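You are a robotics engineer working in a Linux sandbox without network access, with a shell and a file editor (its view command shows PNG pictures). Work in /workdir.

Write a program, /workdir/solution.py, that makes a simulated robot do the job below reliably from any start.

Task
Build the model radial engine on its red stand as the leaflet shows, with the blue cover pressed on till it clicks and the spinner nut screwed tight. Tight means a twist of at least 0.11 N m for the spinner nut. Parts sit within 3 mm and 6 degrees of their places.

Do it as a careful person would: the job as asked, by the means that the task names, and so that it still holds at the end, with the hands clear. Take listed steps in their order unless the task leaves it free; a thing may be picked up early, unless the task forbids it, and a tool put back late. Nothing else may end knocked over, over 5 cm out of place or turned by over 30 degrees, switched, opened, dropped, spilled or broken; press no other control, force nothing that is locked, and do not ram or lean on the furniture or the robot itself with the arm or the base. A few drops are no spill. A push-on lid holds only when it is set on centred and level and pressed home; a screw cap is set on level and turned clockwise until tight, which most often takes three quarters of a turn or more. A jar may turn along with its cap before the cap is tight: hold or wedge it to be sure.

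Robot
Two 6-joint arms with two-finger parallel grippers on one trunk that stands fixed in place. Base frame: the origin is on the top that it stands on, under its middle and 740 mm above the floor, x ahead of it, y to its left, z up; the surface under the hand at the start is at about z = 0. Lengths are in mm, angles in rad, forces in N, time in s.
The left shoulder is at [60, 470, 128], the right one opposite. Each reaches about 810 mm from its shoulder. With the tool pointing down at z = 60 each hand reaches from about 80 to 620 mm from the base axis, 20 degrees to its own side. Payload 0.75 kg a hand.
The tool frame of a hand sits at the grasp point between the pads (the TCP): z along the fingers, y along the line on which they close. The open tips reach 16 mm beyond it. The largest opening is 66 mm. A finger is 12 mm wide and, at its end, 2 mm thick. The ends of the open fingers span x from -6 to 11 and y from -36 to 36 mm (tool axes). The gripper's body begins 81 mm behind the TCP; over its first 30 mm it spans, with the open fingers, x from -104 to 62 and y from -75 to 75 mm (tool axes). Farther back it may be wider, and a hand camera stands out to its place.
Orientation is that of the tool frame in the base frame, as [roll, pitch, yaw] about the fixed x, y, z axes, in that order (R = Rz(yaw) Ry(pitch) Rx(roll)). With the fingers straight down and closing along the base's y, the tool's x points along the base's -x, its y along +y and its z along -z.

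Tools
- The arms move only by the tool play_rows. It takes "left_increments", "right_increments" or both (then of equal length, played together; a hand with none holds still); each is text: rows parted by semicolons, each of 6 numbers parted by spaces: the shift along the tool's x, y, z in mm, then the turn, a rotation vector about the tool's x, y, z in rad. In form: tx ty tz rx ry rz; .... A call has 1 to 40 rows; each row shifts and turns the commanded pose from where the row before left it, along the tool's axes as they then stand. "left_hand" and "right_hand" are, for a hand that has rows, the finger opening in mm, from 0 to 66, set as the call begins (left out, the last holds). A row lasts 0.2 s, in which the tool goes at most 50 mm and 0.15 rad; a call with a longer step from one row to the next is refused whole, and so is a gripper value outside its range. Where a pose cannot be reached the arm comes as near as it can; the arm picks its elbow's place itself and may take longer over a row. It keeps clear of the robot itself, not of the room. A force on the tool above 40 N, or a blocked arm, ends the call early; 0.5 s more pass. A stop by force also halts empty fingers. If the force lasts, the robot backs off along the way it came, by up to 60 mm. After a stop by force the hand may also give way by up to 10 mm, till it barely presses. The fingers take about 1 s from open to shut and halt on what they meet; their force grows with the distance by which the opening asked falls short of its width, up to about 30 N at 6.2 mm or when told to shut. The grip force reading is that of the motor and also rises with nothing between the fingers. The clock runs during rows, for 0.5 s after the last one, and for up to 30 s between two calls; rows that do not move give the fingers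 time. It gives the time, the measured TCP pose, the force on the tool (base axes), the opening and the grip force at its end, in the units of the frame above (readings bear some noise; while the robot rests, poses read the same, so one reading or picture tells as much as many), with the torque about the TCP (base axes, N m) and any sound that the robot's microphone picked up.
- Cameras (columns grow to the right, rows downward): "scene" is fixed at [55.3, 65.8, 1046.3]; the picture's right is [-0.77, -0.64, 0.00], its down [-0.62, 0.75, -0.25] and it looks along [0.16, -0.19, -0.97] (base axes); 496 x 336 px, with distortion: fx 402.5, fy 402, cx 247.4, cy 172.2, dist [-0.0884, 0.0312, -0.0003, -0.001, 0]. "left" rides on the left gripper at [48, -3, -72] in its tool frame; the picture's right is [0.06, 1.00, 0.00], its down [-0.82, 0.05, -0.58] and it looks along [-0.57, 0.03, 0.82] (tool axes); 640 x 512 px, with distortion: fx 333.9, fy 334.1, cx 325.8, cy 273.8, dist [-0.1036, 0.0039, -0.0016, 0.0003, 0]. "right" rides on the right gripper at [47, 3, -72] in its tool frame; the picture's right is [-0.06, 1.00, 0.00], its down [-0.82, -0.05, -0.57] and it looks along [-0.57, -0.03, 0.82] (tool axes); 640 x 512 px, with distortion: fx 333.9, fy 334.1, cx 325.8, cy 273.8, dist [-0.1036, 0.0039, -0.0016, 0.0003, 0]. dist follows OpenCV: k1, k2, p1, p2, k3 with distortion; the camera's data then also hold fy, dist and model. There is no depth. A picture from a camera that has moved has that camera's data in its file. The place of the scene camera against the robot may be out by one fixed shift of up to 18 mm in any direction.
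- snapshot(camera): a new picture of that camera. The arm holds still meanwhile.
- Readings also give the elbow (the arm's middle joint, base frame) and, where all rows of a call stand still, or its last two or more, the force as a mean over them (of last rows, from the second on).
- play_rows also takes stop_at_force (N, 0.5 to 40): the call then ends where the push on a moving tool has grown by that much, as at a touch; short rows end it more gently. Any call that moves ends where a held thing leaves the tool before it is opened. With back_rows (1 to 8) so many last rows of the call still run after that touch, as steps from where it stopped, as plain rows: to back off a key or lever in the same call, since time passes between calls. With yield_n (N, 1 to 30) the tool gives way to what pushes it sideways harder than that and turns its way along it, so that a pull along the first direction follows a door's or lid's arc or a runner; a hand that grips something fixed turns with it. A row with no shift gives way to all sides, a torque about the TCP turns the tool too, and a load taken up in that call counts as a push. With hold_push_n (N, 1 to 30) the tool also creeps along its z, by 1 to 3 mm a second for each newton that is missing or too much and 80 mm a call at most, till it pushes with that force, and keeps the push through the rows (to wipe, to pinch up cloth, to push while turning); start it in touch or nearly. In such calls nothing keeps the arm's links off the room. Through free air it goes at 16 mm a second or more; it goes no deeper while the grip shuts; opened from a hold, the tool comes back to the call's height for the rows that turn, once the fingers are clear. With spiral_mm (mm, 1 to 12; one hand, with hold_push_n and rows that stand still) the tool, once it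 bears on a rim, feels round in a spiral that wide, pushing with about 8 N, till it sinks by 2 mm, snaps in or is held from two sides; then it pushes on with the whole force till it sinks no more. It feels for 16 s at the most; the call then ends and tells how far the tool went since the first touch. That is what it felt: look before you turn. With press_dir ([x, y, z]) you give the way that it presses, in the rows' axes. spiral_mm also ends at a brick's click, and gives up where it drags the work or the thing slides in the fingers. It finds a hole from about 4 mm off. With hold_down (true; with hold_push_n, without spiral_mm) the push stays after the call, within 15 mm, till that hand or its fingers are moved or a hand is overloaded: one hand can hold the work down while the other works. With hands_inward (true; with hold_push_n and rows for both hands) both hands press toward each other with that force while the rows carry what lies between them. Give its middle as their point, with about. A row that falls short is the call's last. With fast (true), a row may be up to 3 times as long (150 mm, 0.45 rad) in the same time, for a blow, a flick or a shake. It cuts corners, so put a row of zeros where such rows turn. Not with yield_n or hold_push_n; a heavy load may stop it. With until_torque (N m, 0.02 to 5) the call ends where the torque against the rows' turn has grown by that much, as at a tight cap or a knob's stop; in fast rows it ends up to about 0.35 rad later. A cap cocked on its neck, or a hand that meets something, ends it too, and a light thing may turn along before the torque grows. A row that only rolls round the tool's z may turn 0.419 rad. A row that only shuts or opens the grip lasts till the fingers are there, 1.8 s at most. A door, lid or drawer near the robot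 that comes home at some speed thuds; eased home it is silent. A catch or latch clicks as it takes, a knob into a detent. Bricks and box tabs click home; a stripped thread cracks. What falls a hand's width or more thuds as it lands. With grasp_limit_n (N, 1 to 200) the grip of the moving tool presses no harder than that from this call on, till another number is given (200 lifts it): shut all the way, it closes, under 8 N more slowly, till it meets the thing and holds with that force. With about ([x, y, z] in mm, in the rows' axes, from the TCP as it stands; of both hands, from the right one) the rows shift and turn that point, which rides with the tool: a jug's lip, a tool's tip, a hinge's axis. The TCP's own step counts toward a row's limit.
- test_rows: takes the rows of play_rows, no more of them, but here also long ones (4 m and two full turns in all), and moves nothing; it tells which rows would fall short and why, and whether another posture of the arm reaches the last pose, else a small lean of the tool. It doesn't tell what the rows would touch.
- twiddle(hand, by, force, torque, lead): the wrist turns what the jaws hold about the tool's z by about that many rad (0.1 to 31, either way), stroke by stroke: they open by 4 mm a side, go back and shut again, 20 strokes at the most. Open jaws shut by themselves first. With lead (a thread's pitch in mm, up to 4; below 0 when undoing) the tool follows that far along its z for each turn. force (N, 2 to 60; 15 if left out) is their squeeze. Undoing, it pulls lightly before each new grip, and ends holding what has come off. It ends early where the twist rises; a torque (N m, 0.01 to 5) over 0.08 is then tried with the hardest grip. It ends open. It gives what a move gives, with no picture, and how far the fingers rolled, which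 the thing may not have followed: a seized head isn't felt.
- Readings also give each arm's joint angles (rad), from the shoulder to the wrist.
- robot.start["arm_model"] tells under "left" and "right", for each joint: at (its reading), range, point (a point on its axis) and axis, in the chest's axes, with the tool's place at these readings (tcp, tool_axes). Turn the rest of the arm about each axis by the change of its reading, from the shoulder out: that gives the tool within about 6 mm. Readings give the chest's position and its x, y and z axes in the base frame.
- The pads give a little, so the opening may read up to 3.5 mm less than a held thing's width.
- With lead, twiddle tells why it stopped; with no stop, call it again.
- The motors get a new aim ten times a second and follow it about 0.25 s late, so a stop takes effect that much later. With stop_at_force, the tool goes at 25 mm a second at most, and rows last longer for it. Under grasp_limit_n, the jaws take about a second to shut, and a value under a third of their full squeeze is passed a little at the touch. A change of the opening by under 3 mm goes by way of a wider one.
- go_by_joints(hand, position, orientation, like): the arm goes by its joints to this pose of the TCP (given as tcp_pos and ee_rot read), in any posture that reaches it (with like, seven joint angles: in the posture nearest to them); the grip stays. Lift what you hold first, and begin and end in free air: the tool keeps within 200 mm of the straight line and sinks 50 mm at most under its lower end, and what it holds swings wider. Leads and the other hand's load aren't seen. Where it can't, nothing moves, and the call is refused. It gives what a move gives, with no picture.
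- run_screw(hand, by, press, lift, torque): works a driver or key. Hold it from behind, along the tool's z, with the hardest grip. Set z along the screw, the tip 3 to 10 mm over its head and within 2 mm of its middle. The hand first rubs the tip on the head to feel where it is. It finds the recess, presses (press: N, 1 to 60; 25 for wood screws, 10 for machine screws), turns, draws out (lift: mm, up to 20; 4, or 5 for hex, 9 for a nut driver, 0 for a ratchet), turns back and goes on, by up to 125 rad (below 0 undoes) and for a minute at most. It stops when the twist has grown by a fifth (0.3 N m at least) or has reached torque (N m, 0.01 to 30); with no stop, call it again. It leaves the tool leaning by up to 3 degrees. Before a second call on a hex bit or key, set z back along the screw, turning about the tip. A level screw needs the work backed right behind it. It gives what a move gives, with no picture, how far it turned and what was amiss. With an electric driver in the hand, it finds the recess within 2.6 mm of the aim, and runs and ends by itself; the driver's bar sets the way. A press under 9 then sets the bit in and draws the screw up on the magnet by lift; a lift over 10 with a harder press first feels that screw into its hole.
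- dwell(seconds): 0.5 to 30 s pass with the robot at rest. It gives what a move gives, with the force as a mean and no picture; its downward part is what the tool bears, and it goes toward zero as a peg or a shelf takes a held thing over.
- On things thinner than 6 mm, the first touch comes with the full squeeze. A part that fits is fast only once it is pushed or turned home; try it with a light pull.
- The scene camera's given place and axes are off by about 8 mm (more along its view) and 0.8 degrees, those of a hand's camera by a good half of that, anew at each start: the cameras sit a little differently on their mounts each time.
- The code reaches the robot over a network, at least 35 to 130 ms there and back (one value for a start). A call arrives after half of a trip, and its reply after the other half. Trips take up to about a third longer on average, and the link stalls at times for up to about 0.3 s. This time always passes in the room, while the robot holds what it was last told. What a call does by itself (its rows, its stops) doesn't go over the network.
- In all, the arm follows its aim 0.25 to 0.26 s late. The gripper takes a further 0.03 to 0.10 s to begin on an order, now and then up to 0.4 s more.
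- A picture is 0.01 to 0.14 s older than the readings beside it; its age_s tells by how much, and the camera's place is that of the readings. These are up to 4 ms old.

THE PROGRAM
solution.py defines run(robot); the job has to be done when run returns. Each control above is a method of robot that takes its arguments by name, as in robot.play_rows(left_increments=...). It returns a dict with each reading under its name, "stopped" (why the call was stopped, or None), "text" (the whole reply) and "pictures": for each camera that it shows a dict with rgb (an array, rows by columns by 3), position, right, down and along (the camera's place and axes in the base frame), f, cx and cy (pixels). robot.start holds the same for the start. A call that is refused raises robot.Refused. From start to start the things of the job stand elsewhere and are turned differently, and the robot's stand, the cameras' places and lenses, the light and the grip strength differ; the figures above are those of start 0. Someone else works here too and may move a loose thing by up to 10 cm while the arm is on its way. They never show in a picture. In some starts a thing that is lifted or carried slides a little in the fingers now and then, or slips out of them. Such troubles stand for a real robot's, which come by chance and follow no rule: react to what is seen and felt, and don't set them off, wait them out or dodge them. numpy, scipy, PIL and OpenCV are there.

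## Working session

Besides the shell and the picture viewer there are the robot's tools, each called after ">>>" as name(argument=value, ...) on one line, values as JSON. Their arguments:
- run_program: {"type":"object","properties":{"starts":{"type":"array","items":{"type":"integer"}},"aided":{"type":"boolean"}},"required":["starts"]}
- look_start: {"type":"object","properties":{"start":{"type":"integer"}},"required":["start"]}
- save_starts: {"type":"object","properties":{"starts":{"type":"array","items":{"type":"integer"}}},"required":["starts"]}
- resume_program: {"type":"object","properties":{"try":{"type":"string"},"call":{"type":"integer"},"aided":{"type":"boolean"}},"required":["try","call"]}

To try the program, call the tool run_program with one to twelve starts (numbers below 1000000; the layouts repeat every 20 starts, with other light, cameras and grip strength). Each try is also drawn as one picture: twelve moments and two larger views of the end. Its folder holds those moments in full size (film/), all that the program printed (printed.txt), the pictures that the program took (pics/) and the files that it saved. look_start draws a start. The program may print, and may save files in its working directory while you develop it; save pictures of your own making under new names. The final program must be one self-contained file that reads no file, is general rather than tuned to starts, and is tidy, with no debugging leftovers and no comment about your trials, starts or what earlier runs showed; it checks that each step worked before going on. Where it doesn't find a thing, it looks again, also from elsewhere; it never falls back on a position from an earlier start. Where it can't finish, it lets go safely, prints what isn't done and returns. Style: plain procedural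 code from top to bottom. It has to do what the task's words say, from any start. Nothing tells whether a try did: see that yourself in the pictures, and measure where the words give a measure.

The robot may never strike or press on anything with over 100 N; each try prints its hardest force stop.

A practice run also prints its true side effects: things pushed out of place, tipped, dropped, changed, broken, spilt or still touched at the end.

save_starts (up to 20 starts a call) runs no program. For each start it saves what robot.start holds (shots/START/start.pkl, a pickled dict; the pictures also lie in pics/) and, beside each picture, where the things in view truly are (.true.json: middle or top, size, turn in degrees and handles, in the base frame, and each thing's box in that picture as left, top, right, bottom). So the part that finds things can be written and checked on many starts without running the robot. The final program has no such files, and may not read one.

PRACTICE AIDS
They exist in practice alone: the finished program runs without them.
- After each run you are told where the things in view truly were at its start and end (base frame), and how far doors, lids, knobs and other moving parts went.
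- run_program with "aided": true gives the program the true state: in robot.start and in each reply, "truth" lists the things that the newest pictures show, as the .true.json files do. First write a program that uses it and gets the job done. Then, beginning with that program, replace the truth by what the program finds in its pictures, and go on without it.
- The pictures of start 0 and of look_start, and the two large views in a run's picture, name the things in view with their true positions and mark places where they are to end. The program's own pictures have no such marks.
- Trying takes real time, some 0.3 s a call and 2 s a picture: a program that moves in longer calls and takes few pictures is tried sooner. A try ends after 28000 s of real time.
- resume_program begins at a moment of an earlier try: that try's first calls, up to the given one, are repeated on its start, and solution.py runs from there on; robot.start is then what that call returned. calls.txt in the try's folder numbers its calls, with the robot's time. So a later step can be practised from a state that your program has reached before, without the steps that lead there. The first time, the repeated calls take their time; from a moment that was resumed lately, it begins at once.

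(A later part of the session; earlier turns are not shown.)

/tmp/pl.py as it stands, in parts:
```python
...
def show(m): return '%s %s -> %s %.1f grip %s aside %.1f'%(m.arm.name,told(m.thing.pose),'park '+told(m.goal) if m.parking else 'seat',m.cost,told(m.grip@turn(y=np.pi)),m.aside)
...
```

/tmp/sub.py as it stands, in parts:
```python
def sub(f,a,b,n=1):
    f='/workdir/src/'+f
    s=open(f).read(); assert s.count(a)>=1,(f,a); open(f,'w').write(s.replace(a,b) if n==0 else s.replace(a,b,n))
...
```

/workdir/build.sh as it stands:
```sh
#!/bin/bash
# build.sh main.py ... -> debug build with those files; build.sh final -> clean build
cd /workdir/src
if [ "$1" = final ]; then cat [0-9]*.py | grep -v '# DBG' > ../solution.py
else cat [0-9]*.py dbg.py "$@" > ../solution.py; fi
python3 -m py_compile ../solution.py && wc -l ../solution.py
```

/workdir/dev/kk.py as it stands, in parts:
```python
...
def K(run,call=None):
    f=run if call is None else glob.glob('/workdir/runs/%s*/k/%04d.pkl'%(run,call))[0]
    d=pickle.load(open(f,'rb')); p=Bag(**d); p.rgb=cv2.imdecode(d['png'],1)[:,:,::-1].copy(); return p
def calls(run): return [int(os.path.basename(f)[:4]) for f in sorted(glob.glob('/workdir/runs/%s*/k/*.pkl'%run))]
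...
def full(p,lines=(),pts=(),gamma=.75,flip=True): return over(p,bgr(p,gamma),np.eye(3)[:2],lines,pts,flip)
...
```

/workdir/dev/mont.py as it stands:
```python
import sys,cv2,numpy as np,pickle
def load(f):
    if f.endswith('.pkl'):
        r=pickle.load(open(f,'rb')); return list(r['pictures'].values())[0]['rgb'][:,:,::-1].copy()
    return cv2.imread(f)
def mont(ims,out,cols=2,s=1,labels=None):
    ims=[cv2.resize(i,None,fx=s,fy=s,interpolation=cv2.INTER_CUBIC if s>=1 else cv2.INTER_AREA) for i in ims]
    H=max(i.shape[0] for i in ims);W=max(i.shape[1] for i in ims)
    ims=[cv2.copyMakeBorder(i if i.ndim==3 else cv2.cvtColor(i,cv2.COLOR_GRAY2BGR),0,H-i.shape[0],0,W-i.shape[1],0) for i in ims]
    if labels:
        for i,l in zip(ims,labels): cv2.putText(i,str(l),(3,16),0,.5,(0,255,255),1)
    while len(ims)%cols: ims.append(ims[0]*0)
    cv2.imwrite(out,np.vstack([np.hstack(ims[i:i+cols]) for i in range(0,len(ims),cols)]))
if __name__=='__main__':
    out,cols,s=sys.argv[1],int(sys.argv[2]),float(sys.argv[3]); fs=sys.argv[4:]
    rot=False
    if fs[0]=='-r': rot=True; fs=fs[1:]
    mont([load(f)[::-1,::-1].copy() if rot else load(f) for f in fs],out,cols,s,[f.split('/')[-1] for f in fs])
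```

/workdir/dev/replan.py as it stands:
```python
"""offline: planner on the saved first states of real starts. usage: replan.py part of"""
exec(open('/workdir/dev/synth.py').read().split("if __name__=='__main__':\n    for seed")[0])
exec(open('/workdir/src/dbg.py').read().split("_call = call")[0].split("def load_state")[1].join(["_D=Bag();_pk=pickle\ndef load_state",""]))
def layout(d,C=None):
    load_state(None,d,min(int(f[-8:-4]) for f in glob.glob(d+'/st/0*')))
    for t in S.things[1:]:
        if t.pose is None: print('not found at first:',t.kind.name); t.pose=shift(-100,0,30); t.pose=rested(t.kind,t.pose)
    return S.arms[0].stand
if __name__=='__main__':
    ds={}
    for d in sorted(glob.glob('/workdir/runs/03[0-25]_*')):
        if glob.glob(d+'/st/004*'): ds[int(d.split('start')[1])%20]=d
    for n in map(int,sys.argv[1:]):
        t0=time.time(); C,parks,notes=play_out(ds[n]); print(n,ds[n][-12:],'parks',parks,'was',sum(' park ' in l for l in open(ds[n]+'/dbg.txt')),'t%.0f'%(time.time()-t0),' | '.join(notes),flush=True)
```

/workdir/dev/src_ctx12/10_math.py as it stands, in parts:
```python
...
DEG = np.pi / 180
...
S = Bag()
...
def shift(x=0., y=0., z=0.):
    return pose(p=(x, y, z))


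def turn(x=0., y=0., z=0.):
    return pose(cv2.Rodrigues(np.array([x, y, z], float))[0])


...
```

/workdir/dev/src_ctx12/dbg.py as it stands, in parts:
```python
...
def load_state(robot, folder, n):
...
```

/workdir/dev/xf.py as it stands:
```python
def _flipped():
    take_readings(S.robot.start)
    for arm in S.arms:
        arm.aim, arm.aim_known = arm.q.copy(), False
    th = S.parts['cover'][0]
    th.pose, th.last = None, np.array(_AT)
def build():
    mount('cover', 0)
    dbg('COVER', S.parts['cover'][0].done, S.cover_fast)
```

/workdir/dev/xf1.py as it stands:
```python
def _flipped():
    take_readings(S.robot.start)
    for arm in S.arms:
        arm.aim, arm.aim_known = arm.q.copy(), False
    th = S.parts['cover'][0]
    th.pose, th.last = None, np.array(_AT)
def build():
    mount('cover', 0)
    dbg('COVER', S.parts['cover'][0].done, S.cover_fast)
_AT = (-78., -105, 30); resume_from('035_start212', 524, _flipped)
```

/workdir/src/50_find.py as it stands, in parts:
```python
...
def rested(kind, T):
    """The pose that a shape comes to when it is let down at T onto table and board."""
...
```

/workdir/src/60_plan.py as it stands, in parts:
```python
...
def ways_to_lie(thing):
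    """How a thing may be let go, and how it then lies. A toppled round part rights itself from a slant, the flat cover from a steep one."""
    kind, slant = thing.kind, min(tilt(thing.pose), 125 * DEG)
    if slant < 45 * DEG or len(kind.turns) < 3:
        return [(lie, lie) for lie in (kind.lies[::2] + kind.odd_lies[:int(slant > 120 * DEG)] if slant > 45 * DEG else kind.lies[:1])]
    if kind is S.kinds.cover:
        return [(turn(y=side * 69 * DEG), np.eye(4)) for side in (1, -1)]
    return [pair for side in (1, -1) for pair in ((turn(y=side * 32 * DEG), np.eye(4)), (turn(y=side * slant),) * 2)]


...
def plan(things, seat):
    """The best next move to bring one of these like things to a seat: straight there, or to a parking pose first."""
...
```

>>> resume_program(try="035_start212", call=544, aided=true)

```text
start 212: the program ran to its end; ended at 1135 s after 79 calls; force stops 0; side effects: none; picture: runs/036_start212/film.png
truly, at the start (base frame, mm): exhaust ring middle [401.0, -196.0, 23.0], turned -90.0 degrees; finned cylinder middle [437.0, 237.0, 25.0], turned -90.0 degrees; finned cylinder middle [279.0, 208.0, 25.0], turned 162.0 degrees; finned cylinder middle [204.0, 139.0, 25.0], turned 30.0 degrees; finned cylinder middle [432.0, 124.0, 25.0], turned 97.0 degrees; finned cylinder middle [203.0, 277.0, 25.0], turned -70.0 degrees; finned cylinder middle [153.0, 70.0, 12.0], turned 61.0 degrees; finned cylinder middle [351.0, 152.0, 25.0], turned 130.0 degrees; ignition ring middle [289.0, -232.0, 23.0], turned -90.0 degrees; gear housing middle [340.0, -297.0, 9.0], turned 130.0 degrees; wooden propeller middle [427.0, 319.0, 6.0], turned -5.0 degrees; hub spacer middle [223.0, -128.0, 22.0], turned -90.0 degrees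; blue cover middle [154.0, -273.0, 10.0], turned -69.0 degrees; spinner nut middle [223.0, -184.0, 30.0], turned -90.0 degrees; crankcase middle [373.0, 0.0, 73.0], turned -90.0 degrees; engine project board middle [335.0, 0.0, 13.0], turned -90.0 degrees
truly, at the end (base frame, mm): exhaust ring middle [373.0, 3.0, 38.0], turned 25.0 degrees; finned cylinder middle [403.0, -41.0, 59.0], turned -55.0 degrees; finned cylinder middle [364.0, 56.0, 59.0], turned 99.0 degrees; finned cylinder middle [409.0, 42.0, 59.0], turned 48.0 degrees; finned cylinder middle [323.0, -18.0, 59.0], turned -158.0 degrees; finned cylinder middle [426.0, 0.0, 59.0], turned -3.0 degrees; finned cylinder middle [358.0, -49.0, 59.0], turned -106.0 degrees; finned cylinder middle [326.0, 29.0, 59.0], turned 151.0 degrees; ignition ring middle [289.0, -232.0, 23.0], turned -90.0 degrees; gear housing middle [340.0, -297.0, 9.0], turned 130.0 degrees; wooden propeller middle [427.0, 319.0, 6.0], turned -5.0 degrees; hub spacer middle [223.0, -128.0, 22.0], turned -90.0 degrees; blue cover middle [373.0, 3.0, 77.0], turned 108.0 degrees; spinner nut middle [223.0, -184.0, 30.0], turned -90.0 degrees; red tape gun middle [369.0, -556.0, 29.0], turned 10.0 degrees; address label middle [360.0, -740.0, 75.0], turned -90.0 degrees
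The engine is built.
```

```bash
cd /workdir; cut -c1-200 runs/036_start212/dbg.txt; cat runs/036_start212/printed.txt; cat > /tmp/g.py <<'E'
exec(open('/workdir/dev/kk.py').read())
cs=calls('036_start212'); print(cs)
mont([full(K('036_start212',c)) for c in cs[2:11]],'/workdir/v/a.png',3,.7,cs[2:11])
E
./py /tmp/g.py
```

```text
[524    0] RESUMED cover 0
[534 1020]   spot blue cover [ -80.25 -103.39   21.21] 0.87 0.66 0.98 (-77.8 -105.5 31.2 | 178.2 -2.7 -1.0)
[534 1020] MOVE right blue cover (-77.9 -105.8 30.6 | 180.0 -2.7 -0.0) park (-140.0 -60.0 40.7 | 70.7 -40.8 102.9) 6.2 grip (9.1 0.0 -5.9 | 0.0 118.0 0.0)
[537 1028]    place blue cover (-77.5 -106.1 31.5 | 49.4 172.0 -3.8) moved (0.4 -0.2 0.9 | -2.6 -0.3 -0.4) 0.61 0.57 T:-1 +0 +0 z22 y-70 t178 E0 3 -3
[540 1032]    at grip [ 0.58 -0.43  0.4 ]
[541 1034]    shut 62.2 20.2
[545 1038]    in hand SLID (-0.9 0.1 -1.6 | -0.3 0.7 -0.1) 0.58 0.13 [0.16 0.21 0.2 ] w 62.2 T:+1 -0 -0 z58 y-71 t178 E0 3 -3
[548 1049]    in hand  (0.1 0.0 -0.2 | -0.3 0.0 -0.1) 0.64 0.92 [0.61 0.61 0.61] w 62.2 T:+0 -1 -1 z77 y7 t69 E0 3 -3
[550 1052]    unsettled [ 0.47  0.38  1.67 -0.31 -0.38 -0.1 ]
[556 1058]    place blue cover (-147.6 -52.4 25.5 | 20.0 10.9 131.2) moved (-10.8 10.6 -0.1 | -4.2 -1.7 6.0) 0.15 0.61 T:-7 +16 -14 z21 y-12 t0 E0 3 -3
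[565 1072]   spot blue cover [-156.25  -43.39   21.21] 0.89 0.61 0.95 (-153.1 -39.8 10.7 | 0.1 0.5 -3.6)
[565 1072] MOVE right blue cover (-153.0 -39.8 11.0 | 0.0 0.0 -3.6) seat 0.1 grip (5.8 0.0 25.6 | 0.0 10.0 0.0)
[568 1079]    place blue cover (-153.0 -39.9 11.4 | -0.3 -0.0 85.6) moved (-0.0 -0.1 0.4 | -0.3 -0.1 -0.8) 0.59 0.96 T:+0 -0 -0 z21 y-12 t0 E0 3 -3
[570 1083]    at grip [-0.09 -0.28  0.04]
[571 1085]    shut 30.9 20.2
[575 1089]    in hand  (0.1 0.1 0.1 | -0.0 0.1 0.0) 0.60 0.86 [0.56 0.56 0.56] w 30.9 T:+0 -0 -0 z57 y-12 t0 E0 3 -3
[578 1098]    in hand  (0.1 0.0 -0.0 | 0.0 0.3 0.1) 0.58 0.55 [0.43 0.43 0.43] w 30.9 T:-1 +0 -1 z153 y108 t1 E0 3 -3
[578 1098]    engine (0.6 3.0 0.7 | -0.0 0.0 -3.5) 0.59 138 grid [ 0.68  0.08 -0.15  0.07  0.15 -0.06]
[580 1100]    lined up 1 [-0.13  0.36]
[580 1100]    over gate [ 0.03  0.33 71.33]
[581 1103]    by arm [ 0.21  0.27 62.6 ]
[583 1104]    in hand  (0.2 0.1 0.0 | -0.1 0.4 0.1) 0.59 0.55 [0.44 0.44 0.44] w 30.9 T:-0 +1 -1 z139 y108 t2 E0 3 -3
[583 1104]    engine (0.9 3.1 0.1 | -0.0 -0.0 -3.4) 0.56 150 grid [ 0.9   0.01 -0.3   0.08  0.14 -0.06]
[583 1104]    gate 67.9 [ 0.22  0.1  62.82]
[586 1107]    in hand  (0.1 0.0 0.0 | 0.1 0.2 0.2) 0.59 0.48 [0.41 0.41 0.41] w 30.9 T:-0 -0 -0 z120 y108 t1 E0 3 -3
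[586 1107]    engine (0.9 3.2 0.5 | 0.0 -0.0 -3.6) 0.54 145 grid [ 0.71  0.07 -0.46  0.08  0.12 -0.09]
[590 1111]    lined up 4 [-0.42  0.1 ]
[590 1111]    over gate [-0.27  0.43 43.44]
[591 1114]    by arm [-0.73 -0.92 34.32]
[593 1115]    in hand  (0.2 0.1 0.0 | -0.1 0.3 -0.0) 0.59 0.50 [0.42 0.42 0.42] w 30.9 T:-0 +0 -1 z111 y108 t2 E0 3 -3
[593 1115]    engine (0.9 3.1 0.7 | -0.0 -0.0 -3.3) 0.57 143 grid [ 0.81  0.12 -0.3   0.09  0.12 -0.11]
[593 1115]    gate 39.4 [-0.58 -0.78 34.33]
[596 1121]    reply play_rows None {'heard': 'snap'}
[596 1121]    down [-0.69 -0.87 -0.1 ]
[600 1126]    engine (0.6 3.1 1.2 | 0.1 -0.1 -3.5) 0.50 253 grid [ 0.8   0.42 -0.48  0.09  0.16 -0.01]
[600 1126]    ON blue cover (0.4 -0.0 0.2 | -0.1 0.6 -0.8) 0.59 0.83 [0.54 0.15 0.25] T:-0 +0 -1 z77 y108 t0 E0 3 -3
[600 1126] COVER True True
[603 1135] END cpu 14
The engine is built.
[528, 531, 534, 537, 545, 548, 556, 559, 562, 565, 568, 575, 578, 583, 586, 593, 600]
```

View /workdir/v/a.png

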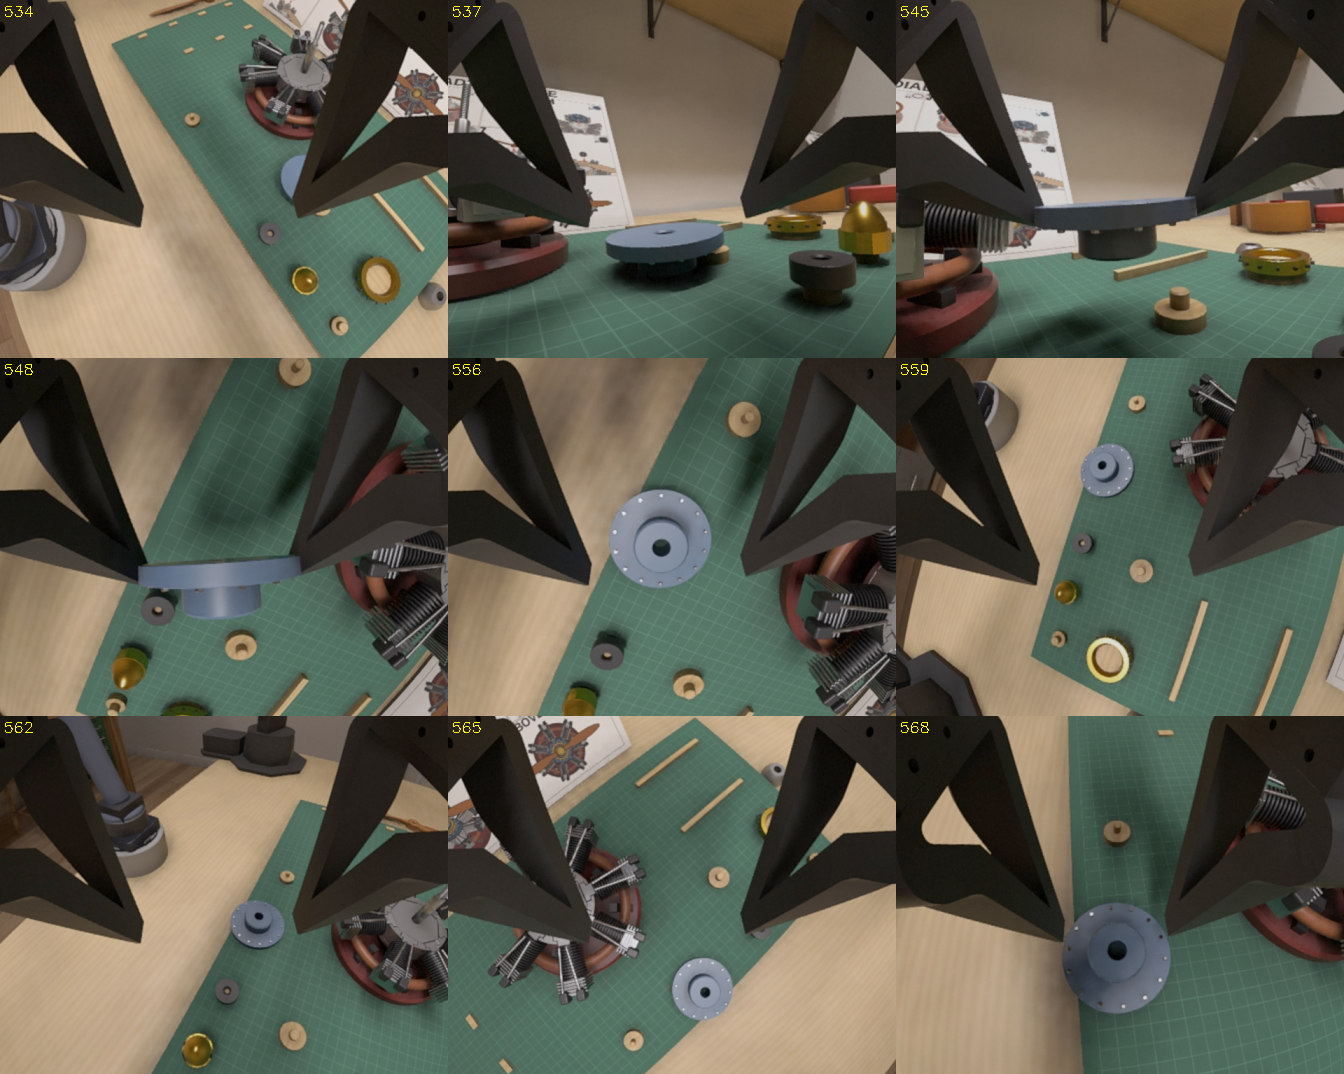

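```bash
cd /workdir; (cat dev/xf.py; echo "_AT = (-82., -88, 30); resume_from('035_start221', 265, _flipped)") > dev/xf1.py; ./build.sh ../dev/xf1.py
```

```text
2336 ../solution.py
```

>>> resume_program(try="035_start221", call=284, aided=true)

```text
start 221: the program ran to its end; ended at 619 s after 78 calls; force stops 0; side effects: none; picture: runs/037_start221/film.png
truly, at the start (base frame, mm): exhaust ring middle [401.0, -146.0, 23.0], turned -90.0 degrees; finned cylinder middle [154.0, 258.0, 14.0], turned -74.0 degrees; finned cylinder middle [372.0, 245.0, 26.0], turned 99.0 degrees; finned cylinder middle [172.0, 193.0, 18.0], turned -162.0 degrees; finned cylinder middle [240.0, 368.0, 14.0], turned -131.0 degrees; finned cylinder middle [462.0, 203.0, 25.0], turned -70.0 degrees; finned cylinder middle [372.0, 177.0, 25.0], turned 165.0 degrees; finned cylinder middle [472.0, 352.0, 14.0], turned -40.0 degrees; ignition ring middle [289.0, -182.0, 23.0], turned -90.0 degrees; gear housing middle [170.0, 45.0, 9.0], turned 40.0 degrees; wooden propeller middle [159.0, -127.0, 6.0], turned -87.0 degrees; hub spacer middle [223.0, -78.0, 22.0], turned -90.0 degrees; blue cover middle [293.0, -86.0, 28.0], turned -90.0 degrees; spinner nut middle [223.0, -134.0, 30.0], turned -90.0 degrees; crankcase middle [373.0, 50.0, 73.0], turned -90.0 degrees; engine project board middle [335.0, 50.0, 13.0], turned -90.0 degrees
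truly, at the end (base frame, mm): exhaust ring middle [373.0, 50.0, 38.0], turned 88.0 degrees; finned cylinder middle [407.0, 92.0, 59.0], turned 51.0 degrees; finned cylinder middle [325.0, 73.0, 59.0], turned 154.0 degrees; finned cylinder middle [361.0, -2.0, 59.0], turned -103.0 degrees; finned cylinder middle [361.0, 102.0, 59.0], turned 103.0 degrees; finned cylinder middle [325.0, 27.0, 59.0], turned -154.0 degrees; finned cylinder middle [427.0, 50.0, 59.0], turned 0.0 degrees; finned cylinder middle [407.0, 8.0, 59.0], turned -51.0 degrees; ignition ring middle [289.0, -182.0, 23.0], turned -90.0 degrees; gear housing middle [170.0, 45.0, 9.0], turned 40.0 degrees; wooden propeller middle [159.0, -127.0, 6.0], turned -87.0 degrees; hub spacer middle [223.0, -78.0, 22.0], turned -90.0 degrees; blue cover middle [373.0, 50.0, 77.0], turned 130.0 degrees; spinner nut middle [223.0, -134.0, 30.0], turned -90.0 degrees; red tape gun middle [369.0, -506.0, 29.0], turned 10.0 degrees; address label middle [360.0, -690.0, 75.0], turned -90.0 degrees
truly, parts that move: brown carton left top flap turns from 90 (shut) to 0 (open) degrees: 0 at the start, 0 to 0 on the way, 0 at the end
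The engine is built.
```

```bash
cd /workdir; cut -c1-170 runs/037_start221/dbg.txt | grep -v "engine\|gate\|by arm\|lined"; (cat dev/xf.py; echo "_AT = (26., 128, 30); resume_from('031_start153', 304, _flipped)") > dev/xf1.py; ./build.sh ../dev/xf1.py
```

```text
[265    0] RESUMED cover 0
[274  508]   spot blue cover [-80.35 -86.95  21.21] 0.92 0.68 0.98 (-81.7 -88.5 30.7 | -178.9 -11.1 -0.7)
[274  508] MOVE right blue cover (-81.7 -88.4 30.6 | 179.7 11.1 0.0) park (-140.0 -60.0 40.7 | 87.0 -23.3 126.6) 6.5 grip (9.1 0.0 -5.9 | 0.0 118.0 0.0)
[277  516]    place blue cover (-81.4 -88.7 31.0 | -148.9 101.0 0.1) moved (0.2 -0.3 0.4 | 0.1 0.0 -0.4) 0.65 0.51 T:-1 +1 -0 z21 y-60 t180 E0 0 0
[282  523]    unsettled [-0.18 -0.54 -0.85 -0.46 -0.02 -0.2 ]
[282  523]    at grip [-0.95 -0.37 -0.02]
[283  524]    shut 62.3 28.6
[287  529]    in hand  (0.4 -0.0 -0.2 | 0.1 0.9 0.1) 0.61 0.53 [0.45 0.45 0.42] w 62.3 T:-1 +1 -0 z55 y-61 t180 E0 0 0
[290  539]    in hand  (0.3 -0.1 -0.1 | -0.0 0.6 0.2) 0.59 0.98 [0.58 0.58 0.58] w 62.3 T:+1 -0 -0 z79 y131 t70 E0 0 0
[297  549]    place blue cover (-137.8 -61.7 25.5 | 15.7 19.1 141.6) moved (-1.4 1.8 0.3 | 3.6 -4.2 -4.8) 0.17 0.42 T:-21 +16 -13 z21 y138 t0 E0 0 0
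[303  556]   spot blue cover [-158.35  -51.95   21.21] 0.90 0.62 0.97 (-155.9 -47.9 10.4 | 0.5 -0.2 -7.0)
[303  556] MOVE left blue cover (-155.9 -48.0 11.0 | -0.0 -0.0 -7.0) seat 0.0 grip (3.1 0.0 25.5 | 0.0 -0.0 0.0)
[307  569]    place blue cover (-156.1 -48.3 11.1 | 0.0 0.2 -129.1) moved (-0.1 -0.3 0.1 | 0.0 0.2 -2.1) 0.65 0.97 T:+0 +0 +0 z21 y138 t0 E0 0 0
[311  574]    at grip [ 0.65 -1.01  0.59]
[312  576]    shut 30.8 29.1
[316  581]    in hand  (0.4 0.1 -0.8 | -0.0 0.6 -0.1) 0.58 0.81 [0.52 0.52 0.52] w 30.8 T:+0 -0 -1 z55 y138 t0 E0 0 0
[319  586]    in hand  (0.4 0.1 -0.9 | 0.0 0.6 -0.2) 0.62 0.81 [0.56 0.56 0.56] w 30.8 T:-0 -0 -1 z152 y130 t0 E0 0 0
[324  592]    in hand  (0.5 0.1 -1.0 | -0.0 0.7 -0.0) 0.62 0.79 [0.55 0.56 0.56] w 30.8 T:-0 +0 -1 z137 y130 t1 E0 0 0
[327  595]    in hand  (0.5 0.2 -1.1 | -0.0 0.6 0.0) 0.62 0.78 [0.55 0.55 0.55] w 30.8 T:-1 -1 -1 z120 y129 t1 E0 0 0
[335  604]    in hand  (0.4 0.2 -0.9 | -0.1 0.5 -0.1) 0.63 0.78 [0.56 0.56 0.57] w 30.8 T:-1 -1 -1 z109 y129 t1 E0 0 0
[337  608]    reply play_rows None {'heard': 'snap'}
[337  608]    down [ 0.02 -0.1   1.17]
[341  613]    ON blue cover (0.4 -0.1 1.4 | -0.1 0.1 -2.5) 0.62 0.88 [0.58 0.16 0.22] T:-1 -0 -1 z77 y130 t0 E0 0 0
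[341  613] COVER True True
[343  619] END cpu 15
2336 ../solution.py
```

>>> resume_program(try="031_start153", call=322, aided=true)

```text
start 153: the program ran to its end; ended at 690 s after 74 calls; force stops 0; side effects: none; picture: runs/038_start153/film.png
truly, at the start (base frame, mm): exhaust ring middle [401.0, -246.0, 23.0], turned -90.0 degrees; finned cylinder middle [326.0, 166.0, 25.0], turned -174.0 degrees; finned cylinder middle [157.0, 51.0, 14.0], turned -49.0 degrees; finned cylinder middle [169.0, 126.0, 14.0], turned -10.0 degrees; finned cylinder middle [359.0, 278.0, 14.0], turned 34.0 degrees; finned cylinder middle [237.0, 245.0, 20.0], turned 129.0 degrees; finned cylinder middle [486.0, 250.0, 14.0], turned -178.0 degrees; finned cylinder middle [240.0, 51.0, 25.0], turned 123.0 degrees; ignition ring middle [289.0, -282.0, 23.0], turned -90.0 degrees; gear housing middle [231.0, -109.0, 20.0], turned 113.0 degrees; wooden propeller middle [165.0, -183.0, 6.0], turned 97.0 degrees; hub spacer middle [223.0, -178.0, 22.0], turned -90.0 degrees; blue cover middle [371.0, 96.0, 23.0], turned -76.0 degrees; spinner nut middle [223.0, -234.0, 30.0], turned -90.0 degrees; crankcase middle [373.0, -50.0, 73.0], turned -90.0 degrees; engine project board middle [335.0, -50.0, 13.0], turned -90.0 degrees
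truly, at the end (base frame, mm): exhaust ring middle [373.0, -50.0, 38.0], turned -124.0 degrees; finned cylinder middle [406.0, -8.0, 59.0], turned 51.0 degrees; finned cylinder middle [427.0, -49.0, 59.0], turned 0.0 degrees; finned cylinder middle [361.0, -102.0, 59.0], turned -103.0 degrees; finned cylinder middle [325.0, -27.0, 59.0], turned 154.0 degrees; finned cylinder middle [325.0, -73.0, 59.0], turned -154.0 degrees; finned cylinder middle [361.0, 2.0, 59.0], turned 103.0 degrees; finned cylinder middle [406.0, -92.0, 59.0], turned -51.0 degrees; ignition ring middle [289.0, -282.0, 23.0], turned -90.0 degrees; gear housing middle [231.0, -109.0, 20.0], turned 113.0 degrees; wooden propeller middle [165.0, -183.0, 6.0], turned 97.0 degrees; hub spacer middle [223.0, -178.0, 22.0], turned -90.0 degrees; blue cover middle [373.0, -50.0, 77.0], turned 110.0 degrees; spinner nut middle [223.0, -234.0, 30.0], turned -90.0 degrees; red tape gun middle [369.0, -606.0, 29.0], turned 10.0 degrees; address label middle [360.0, -790.0, 75.0], turned -90.0 degrees
The engine is built.
```

```bash
cd /workdir; cut -c1-170 runs/038_start153/dbg.txt | grep -v "engine\|gate\|by arm\|lined"
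```

```text
[304    0] RESUMED cover 0
[313  577]   spot blue cover [ 27.84 124.01  21.21] 0.98 0.64 0.98 (26.3 129.3 31.7 | 179.6 3.0 0.8)
[313  577] MOVE left blue cover (26.4 129.3 30.6 | 180.0 3.0 0.0) park (-110.0 90.0 40.7 | -87.0 -23.3 -126.6) 6.7 grip (9.1 0.0 -5.9 | 0.0 118.0 0.0)
[316  585]    place blue cover (26.4 129.1 31.0 | 106.4 145.0 -0.2) moved (0.0 -0.2 0.4 | -0.2 -0.0 0.5) 0.67 0.58 T:-0 -0 -0 z21 y-94 t180 E0 0 0
[321  591]    unsettled [ 1.56 -0.38  0.67 -0.67 -0.4   0.31]
[321  591]    at grip [ 0.97 -1.38 -0.41]
[322  593]    shut 61.9 32.7
[326  598]    in hand  (0.6 0.1 0.2 | 0.0 1.2 0.0) 0.68 0.36 [0.41 0.4  0.42] w 61.9 T:-0 -1 -0 z54 y-93 t180 E0 0 0
[330  611]    in hand  (0.4 0.1 0.4 | 0.0 1.2 -0.1) 0.61 0.99 [0.6  0.61 0.62] w 61.9 T:+0 +0 -1 z77 y79 t71 E0 0 0
[337  620]    place blue cover (-120.9 91.2 25.5 | -12.3 29.9 -142.0) moved (-14.7 -2.7 0.3 | -0.6 6.3 0.2) 0.17 0.69 T:-13 -11 -9 z25 y52 t7 E0 0 0
[343  627]   spot blue cover [-131.16   80.01   21.21] 0.90 0.64 0.91 (-130.0 80.9 14.5 | -6.2 3.3 2.1)
[343  627] MOVE right blue cover (-130.0 80.9 14.9 | -6.2 3.3 2.1) seat 0.0 grip (3.1 0.0 25.5 | 0.0 -0.0 0.0)
[347  641]    place blue cover (-129.8 80.9 14.8 | -6.5 3.2 -40.6) moved (0.2 0.0 -0.1 | -0.2 0.2 2.1) 0.54 0.98 T:+0 +0 +0 z25 y52 t7 E0 0 0
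[349  645]    at grip [ 0.32  0.97 -0.43]
[350  647]    shut 30.7 32.6
[354  652]    in hand  (0.4 0.1 -0.2 | -0.2 0.5 -0.0) 0.45 0.90 [0.43 0.43 0.43] w 30.7 T:+1 -0 -0 z58 y52 t7 E0 0 0
[357  658]    in hand  (0.4 0.0 -0.0 | -0.2 0.6 0.1) 0.56 0.81 [0.5  0.5  0.51] w 30.7 T:-0 +1 -0 z155 y110 t0 E0 0 0
[362  664]    in hand  (0.4 0.0 -0.0 | -0.2 0.5 -0.0) 0.56 0.82 [0.51 0.51 0.51] w 30.7 T:+0 -0 -0 z142 y110 t2 E0 0 0
[365  667]    in hand  (0.4 0.0 0.0 | -0.0 0.7 -0.0) 0.59 0.78 [0.52 0.52 0.52] w 30.7 T:+0 +0 -0 z123 y110 t0 E0 0 0
[370  674]    in hand  (0.4 -0.0 -0.0 | 0.0 0.6 -0.0) 0.58 0.78 [0.52 0.52 0.52] w 30.7 T:-0 +0 -0 z112 y110 t1 E0 0 0
[372  679]    reply play_rows None {'heard': 'snap'}
[372  679]    down [ 0.81 -0.16 -0.17]
[376  683]    ON blue cover (0.7 -0.2 0.2 | -0.3 -0.2 3.0) 0.53 0.91 [0.51 0.14 0.18] T:-0 -0 -1 z77 y110 t0 E0 0 0
[376  683] COVER True True
[378  690] END cpu 16
```

```bash
cd /workdir; python3 - <<'E'
exec(open('/tmp/sub.py').read())
sub('60_plan.py','[(turn(y=side * 69 * DEG), np.eye(4))','[(shift(x=side * 20) @ turn(y=side * 69 * DEG), np.eye(4))')
E
cat > /tmp/g.py <<'E'
exec(open('/tmp/pl.py').read().split("if __name__")[0])
for run,n,at in (('035_start212',524,(-77.9,-105.4)),('035_start221',265,(-81.7,-88.5)),('031_start153',304,(26.4,128.9))):
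    load_state(None,'/workdir/runs/'+run,n)
    th=S.parts['cover'][0]; th.pose=rested(th.kind,shift(*at,40)@turn(x=np.pi))
    m=plan([th],th.kind.seat); print(show(m))
E
./py /tmp/g.py; ./build.sh
```

```text
right (-77.9 -105.4 30.6 | 180.0 0.0 0.0) -> park (-130.0 -77.3 40.7 | 70.7 -40.8 102.9) 6.3 grip (9.1 0.0 -5.9 | 0.0 118.0 0.0) aside 0.0
left (-81.7 -88.5 30.6 | 180.0 0.0 0.0) -> park (-140.0 170.0 40.7 | -53.6 -53.6 -78.0) 7.3 grip (9.1 0.0 -5.9 | 0.0 118.0 0.0) aside 0.0
left (26.4 128.9 30.6 | 180.0 0.0 0.0) -> park (-92.7 100.0 40.7 | -87.0 -23.3 -126.6) 6.9 grip (9.1 0.0 -5.9 | 0.0 118.0 0.0) aside 0.0
2326 ../solution.py
```

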